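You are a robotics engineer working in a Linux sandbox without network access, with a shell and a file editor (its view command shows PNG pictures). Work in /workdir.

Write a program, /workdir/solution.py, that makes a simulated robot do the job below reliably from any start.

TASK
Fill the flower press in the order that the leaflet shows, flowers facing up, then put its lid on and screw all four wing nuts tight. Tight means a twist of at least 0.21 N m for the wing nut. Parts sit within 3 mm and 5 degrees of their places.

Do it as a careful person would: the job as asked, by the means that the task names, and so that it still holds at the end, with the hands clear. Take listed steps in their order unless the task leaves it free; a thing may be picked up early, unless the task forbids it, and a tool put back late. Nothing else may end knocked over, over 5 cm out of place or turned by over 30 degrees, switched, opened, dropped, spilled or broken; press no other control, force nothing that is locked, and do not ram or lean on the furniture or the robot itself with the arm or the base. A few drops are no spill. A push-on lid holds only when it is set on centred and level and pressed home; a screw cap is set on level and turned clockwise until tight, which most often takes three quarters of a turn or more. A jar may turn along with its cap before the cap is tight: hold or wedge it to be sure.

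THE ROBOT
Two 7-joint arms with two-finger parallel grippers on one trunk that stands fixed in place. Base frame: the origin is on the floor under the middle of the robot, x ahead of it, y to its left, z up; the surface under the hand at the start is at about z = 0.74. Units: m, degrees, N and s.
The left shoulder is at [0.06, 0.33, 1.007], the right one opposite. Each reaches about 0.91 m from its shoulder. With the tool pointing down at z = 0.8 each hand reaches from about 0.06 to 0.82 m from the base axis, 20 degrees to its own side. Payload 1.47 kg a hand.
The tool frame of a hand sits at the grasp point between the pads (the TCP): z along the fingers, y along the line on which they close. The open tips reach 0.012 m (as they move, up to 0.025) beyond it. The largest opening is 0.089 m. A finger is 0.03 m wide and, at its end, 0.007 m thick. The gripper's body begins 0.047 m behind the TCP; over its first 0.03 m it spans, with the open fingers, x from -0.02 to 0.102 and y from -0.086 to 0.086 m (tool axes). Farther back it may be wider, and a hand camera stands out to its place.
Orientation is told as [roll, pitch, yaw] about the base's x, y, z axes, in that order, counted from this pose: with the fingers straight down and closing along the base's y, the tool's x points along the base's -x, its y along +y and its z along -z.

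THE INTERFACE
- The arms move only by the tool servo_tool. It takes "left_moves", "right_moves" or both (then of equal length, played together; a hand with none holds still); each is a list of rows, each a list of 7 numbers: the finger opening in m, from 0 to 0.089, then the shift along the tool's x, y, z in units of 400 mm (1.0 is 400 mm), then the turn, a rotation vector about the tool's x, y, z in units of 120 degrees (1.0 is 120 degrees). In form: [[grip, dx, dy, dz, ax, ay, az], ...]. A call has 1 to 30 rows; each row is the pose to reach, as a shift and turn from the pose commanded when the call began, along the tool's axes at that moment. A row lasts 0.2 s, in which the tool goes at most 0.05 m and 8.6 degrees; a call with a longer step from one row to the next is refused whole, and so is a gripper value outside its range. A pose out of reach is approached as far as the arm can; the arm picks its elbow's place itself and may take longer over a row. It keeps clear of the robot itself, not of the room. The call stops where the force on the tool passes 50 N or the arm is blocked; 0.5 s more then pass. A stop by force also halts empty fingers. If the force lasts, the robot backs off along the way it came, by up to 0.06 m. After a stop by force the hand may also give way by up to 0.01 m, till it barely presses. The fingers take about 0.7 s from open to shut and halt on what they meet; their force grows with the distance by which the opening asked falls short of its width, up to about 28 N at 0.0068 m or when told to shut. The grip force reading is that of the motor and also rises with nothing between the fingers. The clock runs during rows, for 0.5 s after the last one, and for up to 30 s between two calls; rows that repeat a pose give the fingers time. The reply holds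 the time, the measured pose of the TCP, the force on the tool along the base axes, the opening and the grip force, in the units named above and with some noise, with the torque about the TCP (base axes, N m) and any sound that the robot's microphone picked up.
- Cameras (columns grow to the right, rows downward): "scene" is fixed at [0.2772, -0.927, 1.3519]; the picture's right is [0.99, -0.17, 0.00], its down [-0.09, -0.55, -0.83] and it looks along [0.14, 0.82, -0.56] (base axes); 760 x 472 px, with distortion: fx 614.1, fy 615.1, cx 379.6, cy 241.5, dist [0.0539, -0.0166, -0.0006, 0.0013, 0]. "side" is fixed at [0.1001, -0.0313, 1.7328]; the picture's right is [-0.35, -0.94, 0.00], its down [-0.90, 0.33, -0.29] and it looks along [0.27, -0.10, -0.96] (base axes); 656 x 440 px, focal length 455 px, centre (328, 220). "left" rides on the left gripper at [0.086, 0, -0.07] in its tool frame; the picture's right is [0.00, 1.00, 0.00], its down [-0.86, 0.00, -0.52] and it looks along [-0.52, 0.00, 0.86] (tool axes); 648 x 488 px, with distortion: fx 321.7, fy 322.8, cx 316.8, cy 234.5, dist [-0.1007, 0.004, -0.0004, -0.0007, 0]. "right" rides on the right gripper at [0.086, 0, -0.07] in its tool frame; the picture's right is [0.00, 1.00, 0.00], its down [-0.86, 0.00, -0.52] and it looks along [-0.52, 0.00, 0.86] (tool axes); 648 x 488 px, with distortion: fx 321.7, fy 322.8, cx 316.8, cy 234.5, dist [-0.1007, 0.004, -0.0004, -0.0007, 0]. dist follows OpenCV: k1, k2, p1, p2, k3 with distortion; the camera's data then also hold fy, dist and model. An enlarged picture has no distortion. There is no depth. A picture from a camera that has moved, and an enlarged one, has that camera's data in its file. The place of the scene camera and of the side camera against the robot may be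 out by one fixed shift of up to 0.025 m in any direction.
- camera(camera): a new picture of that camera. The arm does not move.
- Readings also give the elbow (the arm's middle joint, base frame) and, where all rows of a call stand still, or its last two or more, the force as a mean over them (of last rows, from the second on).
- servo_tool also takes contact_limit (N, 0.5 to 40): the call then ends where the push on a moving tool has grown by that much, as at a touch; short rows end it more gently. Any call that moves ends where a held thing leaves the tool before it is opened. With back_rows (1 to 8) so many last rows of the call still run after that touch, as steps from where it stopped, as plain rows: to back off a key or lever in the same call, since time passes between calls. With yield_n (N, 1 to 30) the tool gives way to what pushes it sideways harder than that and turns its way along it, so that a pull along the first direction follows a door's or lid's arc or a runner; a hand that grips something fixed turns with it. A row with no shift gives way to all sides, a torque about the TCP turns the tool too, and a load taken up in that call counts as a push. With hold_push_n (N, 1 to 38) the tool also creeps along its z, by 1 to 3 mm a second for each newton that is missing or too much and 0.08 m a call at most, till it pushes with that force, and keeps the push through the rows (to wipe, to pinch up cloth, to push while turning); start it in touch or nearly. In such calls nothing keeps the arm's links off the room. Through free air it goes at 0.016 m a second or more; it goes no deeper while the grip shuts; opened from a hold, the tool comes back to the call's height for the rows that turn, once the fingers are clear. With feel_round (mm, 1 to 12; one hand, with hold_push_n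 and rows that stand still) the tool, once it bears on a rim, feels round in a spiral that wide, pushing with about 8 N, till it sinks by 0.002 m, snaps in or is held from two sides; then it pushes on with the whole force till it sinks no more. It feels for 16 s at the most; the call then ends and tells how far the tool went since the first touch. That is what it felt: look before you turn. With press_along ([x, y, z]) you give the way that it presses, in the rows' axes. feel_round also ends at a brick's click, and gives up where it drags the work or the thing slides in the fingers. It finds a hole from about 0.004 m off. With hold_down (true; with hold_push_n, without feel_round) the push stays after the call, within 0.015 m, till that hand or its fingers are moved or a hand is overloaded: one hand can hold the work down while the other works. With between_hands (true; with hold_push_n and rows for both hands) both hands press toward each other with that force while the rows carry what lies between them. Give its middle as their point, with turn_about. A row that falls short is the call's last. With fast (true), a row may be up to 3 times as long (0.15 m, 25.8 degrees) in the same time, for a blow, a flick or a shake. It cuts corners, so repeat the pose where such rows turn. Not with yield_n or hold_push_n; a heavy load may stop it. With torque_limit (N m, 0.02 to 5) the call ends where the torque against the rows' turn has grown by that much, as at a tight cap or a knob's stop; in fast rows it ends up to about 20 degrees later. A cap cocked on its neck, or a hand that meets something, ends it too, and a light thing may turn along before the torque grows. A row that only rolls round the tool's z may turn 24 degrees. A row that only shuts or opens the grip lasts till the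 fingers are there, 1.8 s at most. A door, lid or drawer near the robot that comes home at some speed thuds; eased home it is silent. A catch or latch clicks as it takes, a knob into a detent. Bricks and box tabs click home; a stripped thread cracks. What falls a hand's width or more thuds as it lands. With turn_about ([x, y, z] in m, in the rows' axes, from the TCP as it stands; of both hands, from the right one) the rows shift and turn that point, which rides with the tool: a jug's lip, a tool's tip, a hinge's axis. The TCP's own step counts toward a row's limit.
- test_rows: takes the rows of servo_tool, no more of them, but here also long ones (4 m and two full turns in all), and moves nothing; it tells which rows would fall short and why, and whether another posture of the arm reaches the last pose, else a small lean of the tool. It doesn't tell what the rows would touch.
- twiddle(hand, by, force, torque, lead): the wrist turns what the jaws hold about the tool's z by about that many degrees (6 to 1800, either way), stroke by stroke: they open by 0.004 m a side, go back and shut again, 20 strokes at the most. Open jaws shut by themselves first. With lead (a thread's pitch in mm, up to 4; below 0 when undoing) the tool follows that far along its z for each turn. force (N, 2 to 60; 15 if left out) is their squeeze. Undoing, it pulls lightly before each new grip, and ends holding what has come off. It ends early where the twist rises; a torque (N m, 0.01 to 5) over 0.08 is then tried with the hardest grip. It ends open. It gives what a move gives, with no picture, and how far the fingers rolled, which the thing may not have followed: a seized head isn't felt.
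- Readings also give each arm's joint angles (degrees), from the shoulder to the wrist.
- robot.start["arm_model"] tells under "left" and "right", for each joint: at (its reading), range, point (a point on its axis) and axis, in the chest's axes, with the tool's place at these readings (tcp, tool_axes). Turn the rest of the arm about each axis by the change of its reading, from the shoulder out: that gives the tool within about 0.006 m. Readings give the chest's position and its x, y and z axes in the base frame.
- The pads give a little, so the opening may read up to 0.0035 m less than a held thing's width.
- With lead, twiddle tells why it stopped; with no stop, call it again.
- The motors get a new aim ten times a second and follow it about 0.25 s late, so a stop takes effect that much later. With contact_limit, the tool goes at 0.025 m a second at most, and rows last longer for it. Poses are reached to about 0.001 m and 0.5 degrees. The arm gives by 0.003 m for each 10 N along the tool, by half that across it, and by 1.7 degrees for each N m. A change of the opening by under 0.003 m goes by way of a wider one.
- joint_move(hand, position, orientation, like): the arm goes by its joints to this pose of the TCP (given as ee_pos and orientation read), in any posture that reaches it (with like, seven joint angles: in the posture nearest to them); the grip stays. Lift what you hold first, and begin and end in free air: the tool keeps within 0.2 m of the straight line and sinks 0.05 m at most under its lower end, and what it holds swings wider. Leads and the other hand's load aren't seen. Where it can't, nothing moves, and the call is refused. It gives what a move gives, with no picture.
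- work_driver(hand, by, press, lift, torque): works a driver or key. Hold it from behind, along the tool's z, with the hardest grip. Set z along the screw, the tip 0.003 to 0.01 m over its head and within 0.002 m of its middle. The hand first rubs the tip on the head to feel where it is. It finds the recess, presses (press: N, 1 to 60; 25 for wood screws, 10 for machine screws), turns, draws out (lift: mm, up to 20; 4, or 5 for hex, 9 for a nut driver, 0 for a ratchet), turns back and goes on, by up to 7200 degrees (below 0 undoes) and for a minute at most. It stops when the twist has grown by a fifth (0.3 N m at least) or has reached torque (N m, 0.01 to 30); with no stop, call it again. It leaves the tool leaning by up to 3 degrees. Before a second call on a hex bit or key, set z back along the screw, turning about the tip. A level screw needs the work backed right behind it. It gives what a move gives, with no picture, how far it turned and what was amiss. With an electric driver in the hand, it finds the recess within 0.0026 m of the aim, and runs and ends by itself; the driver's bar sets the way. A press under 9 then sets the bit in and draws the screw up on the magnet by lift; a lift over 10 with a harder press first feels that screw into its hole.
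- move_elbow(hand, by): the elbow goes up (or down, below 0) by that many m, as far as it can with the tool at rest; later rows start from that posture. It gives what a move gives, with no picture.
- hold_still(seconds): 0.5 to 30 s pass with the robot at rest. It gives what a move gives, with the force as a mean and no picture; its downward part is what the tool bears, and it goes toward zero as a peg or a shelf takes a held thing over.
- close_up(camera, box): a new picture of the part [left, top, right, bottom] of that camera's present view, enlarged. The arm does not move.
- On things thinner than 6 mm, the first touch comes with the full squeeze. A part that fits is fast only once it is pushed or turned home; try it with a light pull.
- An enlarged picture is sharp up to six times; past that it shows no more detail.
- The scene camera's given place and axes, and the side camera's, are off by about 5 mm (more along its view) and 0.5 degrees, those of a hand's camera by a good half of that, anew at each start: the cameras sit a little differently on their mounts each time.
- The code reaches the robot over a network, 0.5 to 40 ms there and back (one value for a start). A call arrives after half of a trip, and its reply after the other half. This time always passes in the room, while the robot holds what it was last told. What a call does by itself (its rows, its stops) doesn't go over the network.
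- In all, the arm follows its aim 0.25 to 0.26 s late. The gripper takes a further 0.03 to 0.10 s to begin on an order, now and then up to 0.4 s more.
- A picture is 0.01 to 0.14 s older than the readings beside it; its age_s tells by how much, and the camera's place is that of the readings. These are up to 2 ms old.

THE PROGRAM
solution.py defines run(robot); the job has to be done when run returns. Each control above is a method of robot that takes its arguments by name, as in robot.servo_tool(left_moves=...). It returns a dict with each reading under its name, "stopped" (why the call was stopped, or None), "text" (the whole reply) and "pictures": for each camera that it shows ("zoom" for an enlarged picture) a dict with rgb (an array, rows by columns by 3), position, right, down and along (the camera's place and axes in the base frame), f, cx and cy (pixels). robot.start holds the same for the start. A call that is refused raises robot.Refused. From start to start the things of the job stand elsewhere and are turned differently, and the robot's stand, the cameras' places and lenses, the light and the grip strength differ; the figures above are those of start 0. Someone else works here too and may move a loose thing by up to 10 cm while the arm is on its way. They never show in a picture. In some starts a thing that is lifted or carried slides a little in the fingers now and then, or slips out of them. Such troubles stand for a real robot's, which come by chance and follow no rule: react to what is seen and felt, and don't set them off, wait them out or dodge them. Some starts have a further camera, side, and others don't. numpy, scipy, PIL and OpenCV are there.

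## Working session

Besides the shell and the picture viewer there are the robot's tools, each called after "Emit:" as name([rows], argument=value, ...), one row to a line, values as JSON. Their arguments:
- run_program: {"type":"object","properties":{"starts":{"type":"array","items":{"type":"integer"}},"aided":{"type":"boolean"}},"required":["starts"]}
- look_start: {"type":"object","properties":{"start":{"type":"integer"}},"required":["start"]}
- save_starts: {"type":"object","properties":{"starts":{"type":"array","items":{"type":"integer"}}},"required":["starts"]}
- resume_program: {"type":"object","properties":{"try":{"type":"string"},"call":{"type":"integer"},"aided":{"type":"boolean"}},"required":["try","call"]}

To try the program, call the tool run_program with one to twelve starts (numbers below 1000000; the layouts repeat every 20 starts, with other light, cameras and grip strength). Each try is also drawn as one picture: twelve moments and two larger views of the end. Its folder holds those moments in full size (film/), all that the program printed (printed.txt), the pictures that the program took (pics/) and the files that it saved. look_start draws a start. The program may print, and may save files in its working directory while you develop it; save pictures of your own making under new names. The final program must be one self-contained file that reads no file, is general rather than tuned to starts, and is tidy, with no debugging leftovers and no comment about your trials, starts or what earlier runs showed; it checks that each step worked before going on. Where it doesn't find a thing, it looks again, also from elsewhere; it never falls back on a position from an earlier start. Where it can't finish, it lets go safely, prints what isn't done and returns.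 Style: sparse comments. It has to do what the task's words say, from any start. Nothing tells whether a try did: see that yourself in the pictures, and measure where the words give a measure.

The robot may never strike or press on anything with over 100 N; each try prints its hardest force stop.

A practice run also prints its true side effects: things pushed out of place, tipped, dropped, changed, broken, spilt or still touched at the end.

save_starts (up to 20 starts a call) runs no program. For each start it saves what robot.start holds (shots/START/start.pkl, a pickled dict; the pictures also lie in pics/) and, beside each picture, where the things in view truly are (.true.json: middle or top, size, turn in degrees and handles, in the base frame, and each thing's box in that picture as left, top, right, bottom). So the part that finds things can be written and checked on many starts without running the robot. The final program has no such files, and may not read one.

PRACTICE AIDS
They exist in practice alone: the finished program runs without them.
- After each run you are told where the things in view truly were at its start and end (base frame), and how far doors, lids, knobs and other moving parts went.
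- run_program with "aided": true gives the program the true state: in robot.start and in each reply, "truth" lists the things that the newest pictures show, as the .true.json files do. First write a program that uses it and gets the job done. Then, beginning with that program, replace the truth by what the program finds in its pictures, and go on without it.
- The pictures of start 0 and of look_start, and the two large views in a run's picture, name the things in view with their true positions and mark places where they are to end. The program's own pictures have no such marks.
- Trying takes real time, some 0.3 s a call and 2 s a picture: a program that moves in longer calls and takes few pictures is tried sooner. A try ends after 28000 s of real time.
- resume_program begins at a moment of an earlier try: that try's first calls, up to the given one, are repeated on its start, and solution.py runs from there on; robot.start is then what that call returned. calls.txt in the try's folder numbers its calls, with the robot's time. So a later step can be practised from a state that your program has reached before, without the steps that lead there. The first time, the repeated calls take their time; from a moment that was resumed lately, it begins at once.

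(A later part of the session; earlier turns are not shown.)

```bash
cd /workdir && wc -l src/*.py && cat src/a_core.py
```

```text
  307 src/a_core.py
  301 src/b_vision.py
  484 src/c_job.py
 1092 total
"""Fill a flower press as its leaflet shows, put its lid on and tighten the four wing nuts."""
import itertools

import cv2
import numpy as np
from scipy import ndimage
from scipy.optimize import least_squares, minimize
from scipy.spatial import KDTree
from scipy.spatial.transform import Rotation

X, Y, Z = np.eye(3)
DOWN = np.diag([-1.0, 1.0, -1.0])

# The robot
OPEN = 0.089
TIP, FINGER = 0.0242, 0.0067
WRIST = 0.247
REACH = 0.695
HIGH = 1.02
LENS = np.array([0.086, 0.0, -0.07])
SIGHT = np.array([-0.342, 0.0, 0.940])

# The kit
TABLE = 0.74
BOARD = 0.008
PLATE, PLATE_HALF = 0.009, 0.066
BOLT_AT, BOLT_HEIGHT = 0.053, 0.031
SHEET_HALF, CHAMFER = 0.06, 0.02
CARD, BLOTTER = 0.003, 0.002
PITCH, TORQUE = 0.001, 0.26
CORNERS = (-1, -1), (1, 1), (1, -1), (-1, 1)


class Trouble(Exception):
    """A step did not work."""


def vec(*values):
    return np.array(values, float)


def unit(v):
    return v / np.linalg.norm(v)


def rot(axis, degrees):
    return Rotation.from_rotvec(np.radians(degrees) * unit(axis)).as_matrix()


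def turn_of(R):
    return np.degrees(Rotation.from_matrix(R).as_rotvec())


def heading(v):
    return np.degrees(np.arctan2(v[1], v[0]))


def wrap(angle, period=360):
    return (angle + period / 2) % period - period / 2


def swing(a, b):
    """The least rotation that takes direction a to direction b."""
    axis = np.cross(a, b)
    if np.linalg.norm(axis) < 1e-9:
        return np.eye(3)
    return rot(axis, np.degrees(np.arctan2(np.linalg.norm(axis), a @ b)))


def down(yaw):
    return rot(Z, yaw) @ DOWN


class Pose:
    def __init__(self, p=(0, 0, 0), R=np.eye(3)):
        self.p, self.R = np.array(p, float), np.array(R, float)

    def __matmul__(self, other):
        if isinstance(other, Pose):
            return Pose(self @ other.p, self.R @ other.R)
        return other @ self.R.T + self.p

    def __add__(self, shift):
        return Pose(self.p + shift, self.R)

    def inverse(self):
        return Pose(-self.R.T @ self.p, self.R.T)

    def slid(self, x, y, degrees=0.0, z=0.0):
        """The pose after a shift along its own axes and a turn about its own z."""
        return self @ Pose((x, y, z), rot(Z, degrees))

    @property
    def yaw(self):
        return heading(self.R[:, 0])


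class View:
    """A picture with the pose of its camera."""

    def __init__(self, picture, correction=Pose(), balance=1.0):
        self.rgb = cv2.GaussianBlur((picture["rgb"] * balance).astype(np.float32), (0, 0), 0.7)
        axes = np.array([picture["right"], picture["down"], picture["along"]]).T
        self.given = Pose(picture["position"], Rotation.from_matrix(axes).as_matrix())
        self.camera = self.given @ correction
        self.focal = vec(picture["f"], picture.get("fy", picture["f"]))
        self.centre = vec(picture["cx"], picture["cy"])
        self.dist = picture.get("dist", np.zeros(5))

    def project(self, points, camera=None):
        local = (camera or self.camera).inverse() @ points
        x, y = np.moveaxis(local[..., :2] / np.maximum(local[..., 2:], 1e-3), -1, 0)
        k1, k2, p1, p2, k3 = self.dist
        r2 = np.minimum(x * x + y * y, 2.5)
        k = 1 + r2 * (k1 + r2 * (k2 + r2 * k3))
        bent = [x * k + 2 * p1 * x * y + p2 * (r2 + 2 * x * x), y * k + p1 * (r2 + 2 * y * y) + 2 * p2 * x * y]
        return np.stack(bent, -1) * self.focal + self.centre

    def sample(self, pixels):
        """Colours at these pixels, NaN outside the picture."""
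        return cv2.remap(self.rgb, pixels.astype(np.float32), None, cv2.INTER_LINEAR, borderValue=(np.nan,) * 3)

    def flat(self, plane, half, step):
        """The picture redrawn on a plane (rows along its x, columns along its y), with the points drawn."""
        a, b = (np.arange(-h, h + step / 2, step) for h in half)
        points = plane @ np.stack(np.meshgrid(a, b, [0.0], indexing="ij"), -1)[:, :, 0]
        return self.sample(self.project(points)), points


class Arm:
    def __init__(self, robot, name):
        self.robot, self.name = robot, name
        self.side = 1 if name == "left" else -1
        self.shoulder = np.array(robot.start["chest position"]) + vec(0.06, 0.33 * self.side, 0)
        self.correction, self.balance, self.bias, self.base = Pose(), 1.0, np.zeros(3), None
        self.read(robot.start)
        self.aim, self.opening = self.pose, OPEN

    def read(self, reply):
        R = Rotation.from_euler("xyz", reply[self.name + "_orientation"], degrees=True).as_matrix()
        self.pose = Pose(reply[self.name + "_ee_pos"] + self.bias, R @ DOWN)
        self.width = reply[self.name + "_width"]
        self.force = np.array(reply[self.name + "_ft_force"])
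        self.moment = np.array(reply[self.name + "_moment"])
        self.last_joint = reply[self.name + "_joint angles"][-1]
        self.stopped = reply["stopped"]

    def stretch(self, pose):
        return np.linalg.norm(pose @ (-WRIST * Z) - self.shoulder)

    def twist(self, pose, last_joint=0.0):
        """The yaw of a tool pose, counted so that the last joint stands nearest to this angle."""
        yaw = heading((swing(pose.R[:, 2], -Z) @ pose.R @ DOWN)[:, 0])
        middle = heading(pose @ (-WRIST * Z) - self.shoulder) + (180 + last_joint) * self.side
        return middle + wrap(yaw - middle)

    def reaches(self, pose):
        wrist = pose @ (-WRIST * Z) - self.shoulder
        last_joint = self.twist(pose) - heading(wrist) - 180 * self.side
        return self.stretch(pose) < REACH and np.hypot(*wrist[:2]) > 0.19 and abs(last_joint) < 165

    def arrived(self, distance, degrees):
        error = self.aim.inverse() @ self.pose
        return np.linalg.norm(error.p) < distance and np.linalg.norm(turn_of(error.R)) < degrees

    def wait(self, seconds):
        self.read(self.robot.hold_still(seconds=seconds))

    def play(self, steps, **limits):
        """Run through (pose, opening) steps; False if a call was stopped."""
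        while steps:
            back, rows, last = self.aim.inverse(), [], np.zeros(3)
            for pose, opening in steps[:30]:
                step = back @ pose
                turn = turn_of(step.R)
                if np.linalg.norm(turn - last) > 90:
                    turn -= 360 * unit(turn)
                rows.append([float(v) for v in (opening, *step.p / 0.4, *turn / 120)])
                last = turn
            (self.aim, self.opening), steps = steps[len(rows) - 1], steps[len(rows):]
            self.read(self.robot.servo_tool(**{self.name + "_moves": rows}, **limits))
            if not self.stopped and not self.arrived(0.003, 2):
                self.wait(1.5)
            if self.stopped or not self.arrived(0.012, 4):
                self.aim = self.pose
                return False
            # Rows count from the commanded pose, which is only known through the measured one.
            error, trust = self.aim.inverse() @ self.pose, 0.2 if self.arrived(0.0025, 2) else 0.9
            self.aim = self.aim @ Pose(trust * error.p, Rotation.from_rotvec(0.6 * turn_of(error.R), True).as_matrix())
        return True

    @staticmethod
    def line(start, goal, turn, step):
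        def between(k):
            z = unit(start.R[:, 2] * (1 - k) + goal.R[:, 2] * k)
            return Pose(start.p + (goal.p - start.p) * k, swing(-Z, z) @ down(turn[0] + (turn[1] - turn[0]) * k))

        count = max(1, int(np.ceil(np.linalg.norm(goal.p - start.p) / step)))
        while True:
            poses = [between(k) for k in np.linspace(0, 1, count + 1)]
            largest = max(np.linalg.norm(turn_of(a.R.T @ b.R)) for a, b in zip(poses, poses[1:]))
            if largest < 8.4:
                return poses[1:]
            count = max(count + 1, int(count * largest / 8.4))

    def attempt(self, *goals, opening=None, step=0.048, rest=0, **limits):
        opening = self.opening if opening is None else opening
        poses, yaw = [self.aim], self.twist(self.aim, self.last_joint)
        for goal in goals:
            turn = self.twist(goal) - yaw
            turn = wrap(turn) if abs(wrap(turn)) < 6 else turn
            poses += self.line(poses[-1], goal, (yaw, yaw + turn), step)
            yaw += turn
        return self.play([(pose, opening) for pose in poses[1:] + poses[-1:] * rest], **limits)

    def move(self, *goals, **options):
        if not self.attempt(*goals, **options):
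            raise Trouble(f"the {self.name} arm did not get through: {self.stopped or 'out of reach'}")

    def settle(self, goal, within=0.0007, tries=5, **options):
        """Go to a pose and aim anew until the hand is measured to be there."""
        self.move(goal, rest=1, **options)
        for _ in range(tries):
            miss = self.pose.p - goal.p
            if np.linalg.norm(miss * (1, 1, 0.6)) < within:
                break
            again = Pose(self.aim.p - 0.5 * miss, goal.R)
            self.move(again + 0.002 * Z, again, rest=1)

    def touch(self, depth, force=3, step=0.001):
        """Go down until something is met; False if nothing is."""
        self.attempt(self.aim + -depth * Z, step=step, contact_limit=force)
        return bool(self.stopped)

    def press(self, force, steps=None, **limits):
        """Push lightly along the tool, standing still or through these steps."""
        self.play(steps or [(self.aim, self.opening)] * 6, hold_push_n=force, **limits)
        self.aim = self.pose

    def grip(self, opening):
        self.play([(self.aim, opening)])

    def check_grip(self, least, most):
        if not least < self.width < most:
            self.grip(min(most + 0.02, OPEN))
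            raise Trouble(f"the {self.name} hand does not hold what it should")

    def travel(self, goal, height, **options):
        """Go to a pose by a way that keeps the TCP at this height or above."""
        legs = [p + (height - p.p[2]) * Z for p in (self.aim, goal) if p.p[2] < height - 0.005]
        self.move(*legs, goal, **options)

    def viewpoint(self, target, eye, roll=None):
        """The tool pose that has the camera at eye, or as near as the arm reaches, looking at target.

        At roll 0 the camera is on the shoulder's side of the hand, at 180 on the far side."""
        while True:
            out = (eye - self.shoulder) * vec(1, 1, 0)
            turned = np.interp(np.linalg.norm(out), (0.3, 0.55), (60, 170)) if roll is None else roll
            R = down(heading(out) + self.side * turned)
            R = swing(R @ SIGHT, unit(target - eye)) @ R
            pose = Pose(eye - R @ LENS, R)
            if self.stretch(pose) < REACH:
                return pose
            eye = eye - 0.01 * unit(out)

    def picture(self, target=None, radius=None):
        """The whole view, or an enlarged one of the ball of this radius round the target."""
        if radius is None:
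            reply = self.robot.camera(camera=self.name)
            self.lens = View(reply["pictures"][self.name])
            self.lens.camera = self.pose.inverse() @ self.lens.camera
            return View(reply["pictures"][self.name], self.correction, self.balance)
        local = self.pose.inverse() @ target
        size = vec(*self.lens.rgb.shape[1::-1])
        half = np.minimum(self.lens.focal[0] * radius / np.linalg.norm(local - LENS) * vec(4 / 3, 1), size / 2 - 2)
        middle = np.clip(self.lens.project(local), half + 1, size - half - 1)
        box = [int(v) for v in (*(middle - half), *(middle + half))]
        reply = self.robot.close_up(camera=self.name, box=box)
        return View(reply["pictures"]["zoom"], self.correction, self.balance)

    def wake(self):
        """Take the hand to a known posture, and match its readings to the place given for its camera."""
        self.park()
        self.wait(0.5)
        self.bias = self.bias + self.picture().given.p - self.pose @ LENS

    def look(self, target, eye, radius=None, roll=None, height=0.93):
        self.travel(self.viewpoint(target, eye, roll), height, opening=OPEN, rest=2)
        return self.picture(target, radius)

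    def fly(self, goal, posture):
        """Go through free air to a pose, by the joints if possible, so that the arm unwinds."""
        self.travel(Pose(self.aim.p * (1, 1, 0) + max(self.aim.p[2], HIGH) * Z, self.aim.R), HIGH)
        angles = Rotation.from_matrix(goal.R @ DOWN).as_euler("xyz", degrees=True)
        try:
            self.read(self.robot.joint_move(hand=self.name, position=goal.p.tolist(), orientation=angles.tolist(),
                                            like=list(posture)))
            self.aim = goal if not self.stopped else self.pose
        except self.robot.Refused:
            self.move(goal)

    def park(self):
        place = Pose(self.shoulder + vec(0.34, 0.18 * self.side, 0.06), down(150 * self.side))
        if np.linalg.norm(self.aim.p - place.p) > 0.01:
            self.travel(Pose(place.p, swing(self.aim.R[:, 2], -Z) @ self.aim.R), 0.98)
            self.fly(place, (-28, 0, 0, 110, 0, 70, -58))
```

```bash
cd /workdir && cat src/b_vision.py
```

```text
def outline(corners, z=0.0, piece=0.01, closed=True):
    """A counter-clockwise outline as short pieces: both ends and a point 1 m out from the middle."""
    points = [vec(x, y, z) for x, y in corners]
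    pieces = []
    for a, b in zip(points, points[1:] + points[:1] * closed):
        marks = np.linspace(a, b, max(1, round(np.linalg.norm(b - a) / piece)) + 1)
        pieces += [(p, q, (p + q) / 2 + unit(np.cross(b - a, Z))) for p, q in zip(marks, marks[1:])]
    return np.array(pieces)


def all_round(shape):
    return np.concatenate([shape @ rot(Z, 90 * k).T for k in range(4)])


def circle(x, y, radius, count=8):
    return [(x + radius * np.cos(a), y + radius * np.sin(a)) for a in np.arange(count) * 2 * np.pi / count]


def split(shape):
    middle = shape[:, :2].mean(1)
    return middle, shape[:, 2] - middle


FLAT = SHEET_HALF - CHAMFER
SHEET = all_round(outline([(SHEET_HALF, -FLAT), (SHEET_HALF, FLAT), (FLAT, SHEET_HALF)], closed=False))
STANDING = Pose((0, 0, SHEET_HALF), rot(Y, -90))
SIDES = all_round(outline([(PLATE_HALF, -0.035), (PLATE_HALF, 0.035)], closed=False))
STOPS = all_round(outline([(0.074, 0.045), (0.074, 0.074), (0.045, 0.074)], closed=False))
RIM = all_round(outline([(PLATE_HALF, -0.06), (PLATE_HALF, 0.06)], closed=False))
BOLT_TIP = outline(circle(0, 0, 0.002, 12))
BOLT_TIPS = all_round(BOLT_TIP + (BOLT_AT, BOLT_AT, BOLT_HEIGHT))
HOLES = all_round(outline(circle(BOLT_AT, BOLT_AT, 0.0042, 12)[::-1]))
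HELD_LID = np.concatenate([HOLES, RIM[np.abs(RIM[:, 0, 0]) > 0.065]])
BAR = outline([(0.009, -0.055), (0.009, 0.055), (-0.009, 0.055), (-0.009, -0.055)], 0.016)
WOOD = vec(1.47, 1, 0.62)
FLOWERS = {"pansy": vec(0, -1, 1), "fern": vec(-1, 1, 0), "marigold": vec(1, 0, -1)}
FLOWER_CELLS = (0, 0), (44, -104), (44, 0)


def warmth(rgb):
    return (rgb[..., 0] - rgb[..., 2]) / (rgb[..., 0] + rgb[..., 2] + 20)


def wood_edge(inner, outer):
    return np.clip((warmth(inner) - warmth(outer)) / 0.3, -1, 1)


def dark_edge(inner, outer):
    return (inner[..., 0] - outer[..., 0]) / (inner[..., 0] + outer[..., 0] + 20)


def any_edge(inner, outer):
    change = np.linalg.norm(inner - outer, axis=-1) / (np.linalg.norm(inner + outer, axis=-1) + 40)
    return change / (change + 0.03)


def scan(view, pose, shape, spread, step, edge, count=1):
    """The best (score, pose) pairs on a grid of shifts and turns, by the contrast across an outline."""
    middle, normal = split(shape)
    probes = np.stack([middle - 0.8 * step * normal, middle + 0.8 * step * normal])
    xs, ys, turns = (np.linspace(-s, s, 2 * int(np.ceil(s / d)) + 1)
                     for s, d in zip(spread, (step, step, np.degrees(step / 0.06))))
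    scores = np.zeros((len(xs), len(ys), len(turns)))
    for (i, x), (k, turn) in itertools.product(enumerate(xs), enumerate(turns)):
        points = (pose.slid(x, 0, turn) @ probes)[:, None] + ys[:, None, None] * pose.R[:, 1]
        inner, outer = map(view.sample, view.project(points))
        scores[i, :, k] = np.nan_to_num(edge(inner, outer)).mean(1)
    found = []
    for _ in range(count):
        i, j, k = np.unravel_index(scores.argmax(), scores.shape)
        found.append((scores[i, j, k], pose.slid(xs[i], ys[j], turns[k])))
        scores[np.hypot(xs[:, None] - xs[i], ys - ys[j]) < 0.04] = -1
    return found


def trace(view, shape, reach):
    """Where the sharpest edge crosses each piece: which pieces have one, its pixel, its normal in m per pixel."""
    middle, ends = split(shape)[0], view.project(shape[:, :2])
    tangent = ends[:, 1] - ends[:, 0]
    side = tangent[:, ::-1] * (1, -1) / np.linalg.norm(tangent, axis=1, keepdims=True)
    scale = np.linalg.norm(middle - view.camera.p, axis=1, keepdims=True) / view.focal[0]
    across = np.linspace(-1, 1, 41) * np.maximum(reach / scale, 5)
    strips = np.linspace(ends[:, 0], ends[:, 1], 9)[1:-1, :, None] + across[..., None] * side[:, None]
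    slope = np.linalg.norm(np.gradient(np.mean([view.sample(s) for s in strips], 0), axis=1), axis=-1)
    slope = ndimage.gaussian_filter1d(np.nan_to_num(slope), 1.5, axis=1)
    peak = slope.argmax(1)
    near = np.abs(np.arange(41) - peak[:, None]) <= 6
    weight = np.maximum(slope - 0.7 * slope.max(1, keepdims=True), 0) * near + 1e-9
    seen = (peak > 2) & (peak < 38) & (slope.max(1) > 1.5 * np.median(slope, 1)) & (slope.min(1) > 0)
    spot = ends.mean(1) + side * ((weight * across).sum(1) / weight.sum(1))[:, None]
    return seen, spot[seen], (side * scale)[seen]


def refine(view, pose, shape, reach):
    """The pose that lays an outline, slightly grown or shrunk, on the picture's edges; the share that agrees."""
    for width in (reach, 0.6 * reach):
        seen, pixels, normals = trace(view, pose @ shape, width)
        if seen.sum() < 8:
            return pose, 0.0
        middle, outward = split(shape[seen])

        def misses(d):
            points = pose.slid(d[0] / 1000, d[1] / 1000, d[2]) @ (middle + outward * d[3] / 1000)
            return np.append(1000 * ((view.project(points) - pixels) * normals).sum(1), 0.3 * d[3])

        fit = least_squares(misses, least_squares(misses, np.zeros(4), loss="soft_l1", f_scale=0.3).x,
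                            loss="cauchy", f_scale=0.2)
        pose = pose.slid(fit.x[0] / 1000, fit.x[1] / 1000, fit.x[2])
    return pose, (np.abs(fit.fun[:-1]) < 1500 * np.linalg.norm(normals, axis=1)).sum() / len(shape)


def locate(view, guess, shape, shift, turn, step=0.001, edge=any_edge):
    pose = scan(view, guess, shape, (shift, shift, turn), step, edge)[0][1]
    return refine(view, pose, shape, min(2.5 * step, 0.001 + step))


def follow_slide(view, tool, held, shape):
    """The pose in the hand of a thing that may have slid between the fingers; the share of edges that agrees."""
    pads = tool @ Pose(R=rot(X, 90))
    thing = pads.inverse() @ tool @ held
    shape = thing @ shape
    slid, agreed = locate(view, pads, shape[shape[:, 0, 0] > -0.03], 0.02, 8)
    return tool.inverse() @ slid @ thing, agreed


def find_base(view):
    """The pose of the top of the press's base, known by the stops at its corners."""
    area = Pose((0.52, -0.05, TABLE + BOARD + PLATE))
    shape = np.concatenate([SIDES, STOPS])
    rough = [pose for _, pose in scan(view, area, shape[::2], (0.25, 0.4, 45), 0.005, wood_edge, 4)]
    score, pose = max((scan(view, pose, shape, (0.006, 0.006, 5), 0.002, wood_edge)[0] for pose in rough),
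                      key=lambda found: found[0])
    return pose if score > 0.3 else None


def far_sides(view, base):
    """The top edges of the base that stand against the board in this view."""
    middle, normal = split(SIDES)
    return SIDES[((base.inverse() @ view.camera.p - middle) * normal).sum(1) < 0]


def calibrate(views, base, height_doubt):
    """The error of a hand camera's mount and the pose of the base, from views of the base."""
    def unpack(d):
        mount = Pose(d[:3] / 1000, Rotation.from_rotvec(d[3:6], degrees=True).as_matrix())
        return mount, base.slid(d[6] / 1000, d[7] / 1000, d[8], d[9] / 1000), vec(1 + d[10] / 66, 1 + d[10] / 66, 1)

    def misses(d):
        mount, pose, size = unpack(d)
        parts = [((view.project(pose @ (middle * size), view.given @ mount) - pixels) * normals).sum(1)
                 for view, (middle, pixels, normals) in zip(views, edges)]
        miss = 1000 * np.concatenate(parts)
        doubt = d / (2, 2, 3, 0.2, 0.2, 0.2, 20, 20, 20, height_doubt, 0.3)
        return np.concatenate([miss / (1 + (miss / outlier) ** 2) ** 0.4, 0.25 * doubt])

    shape = np.concatenate([SIDES, STOPS])
    poses = [scan(view, base, shape, (0.014, 0.014, 4), 0.001, wood_edge)[0][1] for view in views]
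    d = np.zeros(11)
    for reach, outlier in ((0.003, 3.0), (0.0015, 0.4)):
        edges = []
        for view, pose in zip(views, poses):
            sides = far_sides(view, pose)
            seen, pixels, normals = trace(view, pose @ sides, reach)
            edges.append((split(sides)[0][seen], pixels, normals))
        fit = least_squares(misses, d)
        d = fit.x
        mount, pose, _ = unpack(d)
        poses = [pose] * len(views)
        for view in views:
            view.camera = view.given @ mount
    if (np.abs(fit.fun[:-11]) < 0.3).sum() < 12 * len(views):
        raise Trouble("the base of the press is not seen clearly")
    return mount, pose


def colour_balance(views, base):
    """The gains that give the wood of the base its usual colour."""
    wood = np.nanmedian([view.flat(base, (0.04, 0.04), 0.004)[0] for view in views], (0, 1, 2))
    return WOOD * wood[1] / wood


def read_leaflet(view, base):
    """The flowers in the order of the leaflet's steps."""
    slant = base @ Pose((0.29, 0, 0.116), rot(Y, -54) @ rot(Z, 180))
    page = np.nan_to_num(view.flat(slant, (0.19, 0.33), 0.002)[0])
    blooms = {}
    for name, tint in FLOWERS.items():
        colour = cv2.GaussianBlur((page @ tint).astype(np.float32), (0, 0), 2.5)
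        around = np.max([ndimage.shift(colour, step, order=1, mode="nearest") for step in circle(0, 0, 11)[1:]], 0)
        blooms[name] = ndimage.maximum_filter(colour - around, 21) / max((colour - around).max(), 8)

    def match(order):
        cells = [ndimage.shift(blooms[name], np.negative(cell), order=0) for name, cell in zip(order, FLOWER_CELLS)]
        return np.min(cells, 0).max()

    *_, second, best = sorted(itertools.permutations(FLOWERS), key=match)
    return best if match(best) > max(0.5, 1.3 * match(second)) else None


def kind_of(view, sheet):
    """"card" or the name of the flower on a sheet's upper face."""
    face, _ = view.flat(sheet, (0.05, 0.05), 0.002)
    middle, border = face[8:-8, 8:-8].reshape(-1, 3), face[10:-10, [0, 1, -2, -1]].reshape(-1, 3)
    paper = np.nanmedian(border, 0)
    if warmth(paper) > 0.22:
        return "card"
    shade = np.nan_to_num(middle / paper, nan=1)
    ink = shade[shade.min(1) < 0.7]
    if len(ink) < 0.2 * len(shade):
        return None
    pansy, fern, marigold = np.array(list(FLOWERS.values())) @ ink.T / (ink.sum(1) + 0.3)
    shares = {"pansy": np.mean(pansy > 0.1), "fern": 0.7 * np.mean(fern > 0.03),
              "marigold": np.mean((marigold > 0.15) & (fern < -0.05))}
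    return max(shares, key=shares.get) if max(shares.values()) > 0.25 else None


def find_sheets(view, area, spread):
    """The sheets that stand on edge in this area of the board: (kind, pose of the sheet)."""
    shape, sheets = STANDING @ SHEET, []
    for score, rough in scan(view, area, shape, spread, 0.003, any_edge, 6):
        foot, agreed = locate(view, rough, shape[shape[:, 0, 2] > 0.035], 0.004, 4)
        kind = kind_of(view, foot @ STANDING) if score > 0.6 and agreed > 0.7 else None
        if kind and all(np.linalg.norm((foot @ STANDING).p - other.p) > 0.04 for _, other in sheets):
            sheets.append((kind, foot @ STANDING))
    return sheets


def find_lid(view, area, spread, base):
    """The pose of the lid's top, its y along the bar."""
    for score, rough in scan(view, area, RIM[::2], (*spread, 45), 0.005, wood_edge, 3):
        if score > 0.7 and np.linalg.norm(rough.p - base.p) > 0.1:
            lid = scan(view, rough, RIM, (0.008, 0.008, 6), 0.0015, wood_edge)[0][1]
            lid = refine(view, lid, RIM, 0.0025)[0]
            ways = [lid.slid(0, 0, turn) for turn in (0, 90)]
            return max(ways, key=lambda way: scan(view, way, BAR, (0.002, 0.002, 0), 0.001, any_edge)[0][0])
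    return None


WING = vec((6, 1), (14, 8), (15, 10), (15, 14.8), (13.7, 16.6), (10.4, 17), (8, 15.5), (5.3, 8)) / 1000
NUT = [np.array([(x, y, z) for x, y in circle(0, 0, 0.0063, 16) for z in (0, 0.0076)]),
       *(np.array([(side * u, y, v) for u, v in WING for y in (-0.0014, 0.0014)]) for side in (1, -1))]
NUT_MIDDLE = vec(0, 0, 0.008)


def brass(view):
    warm = np.clip((warmth(view.rgb) - 0.2) / 0.14, 0, 1)
    glint = view.rgb[..., 0] > max(240, np.median(view.rgb[..., 0]) + 50)
    return cv2.resize(np.maximum(warm, glint), None, fx=0.5, fy=0.5, interpolation=cv2.INTER_AREA)


def silhouette(view, parts, size):
    image = np.zeros(size, np.uint8)
    for part in parts:
        pixels = np.clip((view.project(part) - 0.5) * 8, -1e5, 1e5).astype(np.int32)
        cv2.fillConvexPoly(image, cv2.convexHull(pixels), 255, cv2.LINE_AA, 4)
    return image.astype(np.float32) / 255


def nut_match(views, masks, pose, margin=13):
    """From 0 to 1, how well the brass in the pictures fills a nut's shape and ends at its border."""
    total = 0.0
    for view, mask in zip(views, masks):
        inside = silhouette(view, [pose @ part for part in NUT], mask.shape)
        border = cv2.dilate(inside, np.ones((margin, margin))) - inside
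        total += (inside * mask).sum() / (inside.sum() + (border * mask).sum() + 1)
    return total / len(views)


def fit_nut(views, middle):
    """The pose of a nut (origin under the hub, x along the wings) that lies near this point, and the match."""
    def pose_of(d):
        R = rot(Z, 5 * d[3]) @ rot(X, 5 * d[4]) @ rot(Y, 5 * d[5])
        return Pose(middle + d[:3] / 1000 - R @ NUT_MIDDLE, R)

    def improve(d, size, rounds):
        corners = d + size * np.vstack([np.zeros(6), np.eye(6)])
        fit = minimize(lambda d: -nut_match(views, masks, pose_of(d)), d, method="Nelder-Mead",
                       options={"initial_simplex": corners, "maxfev": rounds, "xatol": 0.05})
        return fit.fun, fit.x

    masks = [brass(view) for view in views]
    results = []
    for tilt, span in ((0, 180), (105, 360)):
        guesses = [vec(0, 0, z, yaw / 5, tilt / 5, 0) for yaw in range(0, span, 10) for z in (-4, 4)]
        guesses.sort(key=lambda d: -nut_match(views, masks, pose_of(d)))
        results += [improve(d, 2.5, 250) for d in guesses[:2]]
    pose = pose_of(improve(min(results, key=lambda result: result[0])[1], 0.8, 400)[1])
    return pose, nut_match(views, masks, pose, 37)


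def warm_spots(view, plane, half):
    """Small lone patches of wood or brass on a plane as (score, point), and all points of that colour."""
    image, points = view.flat(plane, half, 0.001)
    warm = np.clip((np.nan_to_num(warmth(image)) - 0.1) / 0.2, 0, 1).astype(np.float32)
    distance = np.hypot(*np.mgrid[-24:25, -24:25])
    core, ring = (mask / mask.sum() for mask in (distance < 7.5, (distance > 17) & (distance < 24)))
    score = cv2.filter2D(warm, -1, core - 1.5 * ring)
    peaks = (score == ndimage.maximum_filter(score, 25)) & (score > 0.4)
    return list(zip(score[peaks], points[peaks])), points[::2, ::2][warm[::2, ::2] > 0.9]
```

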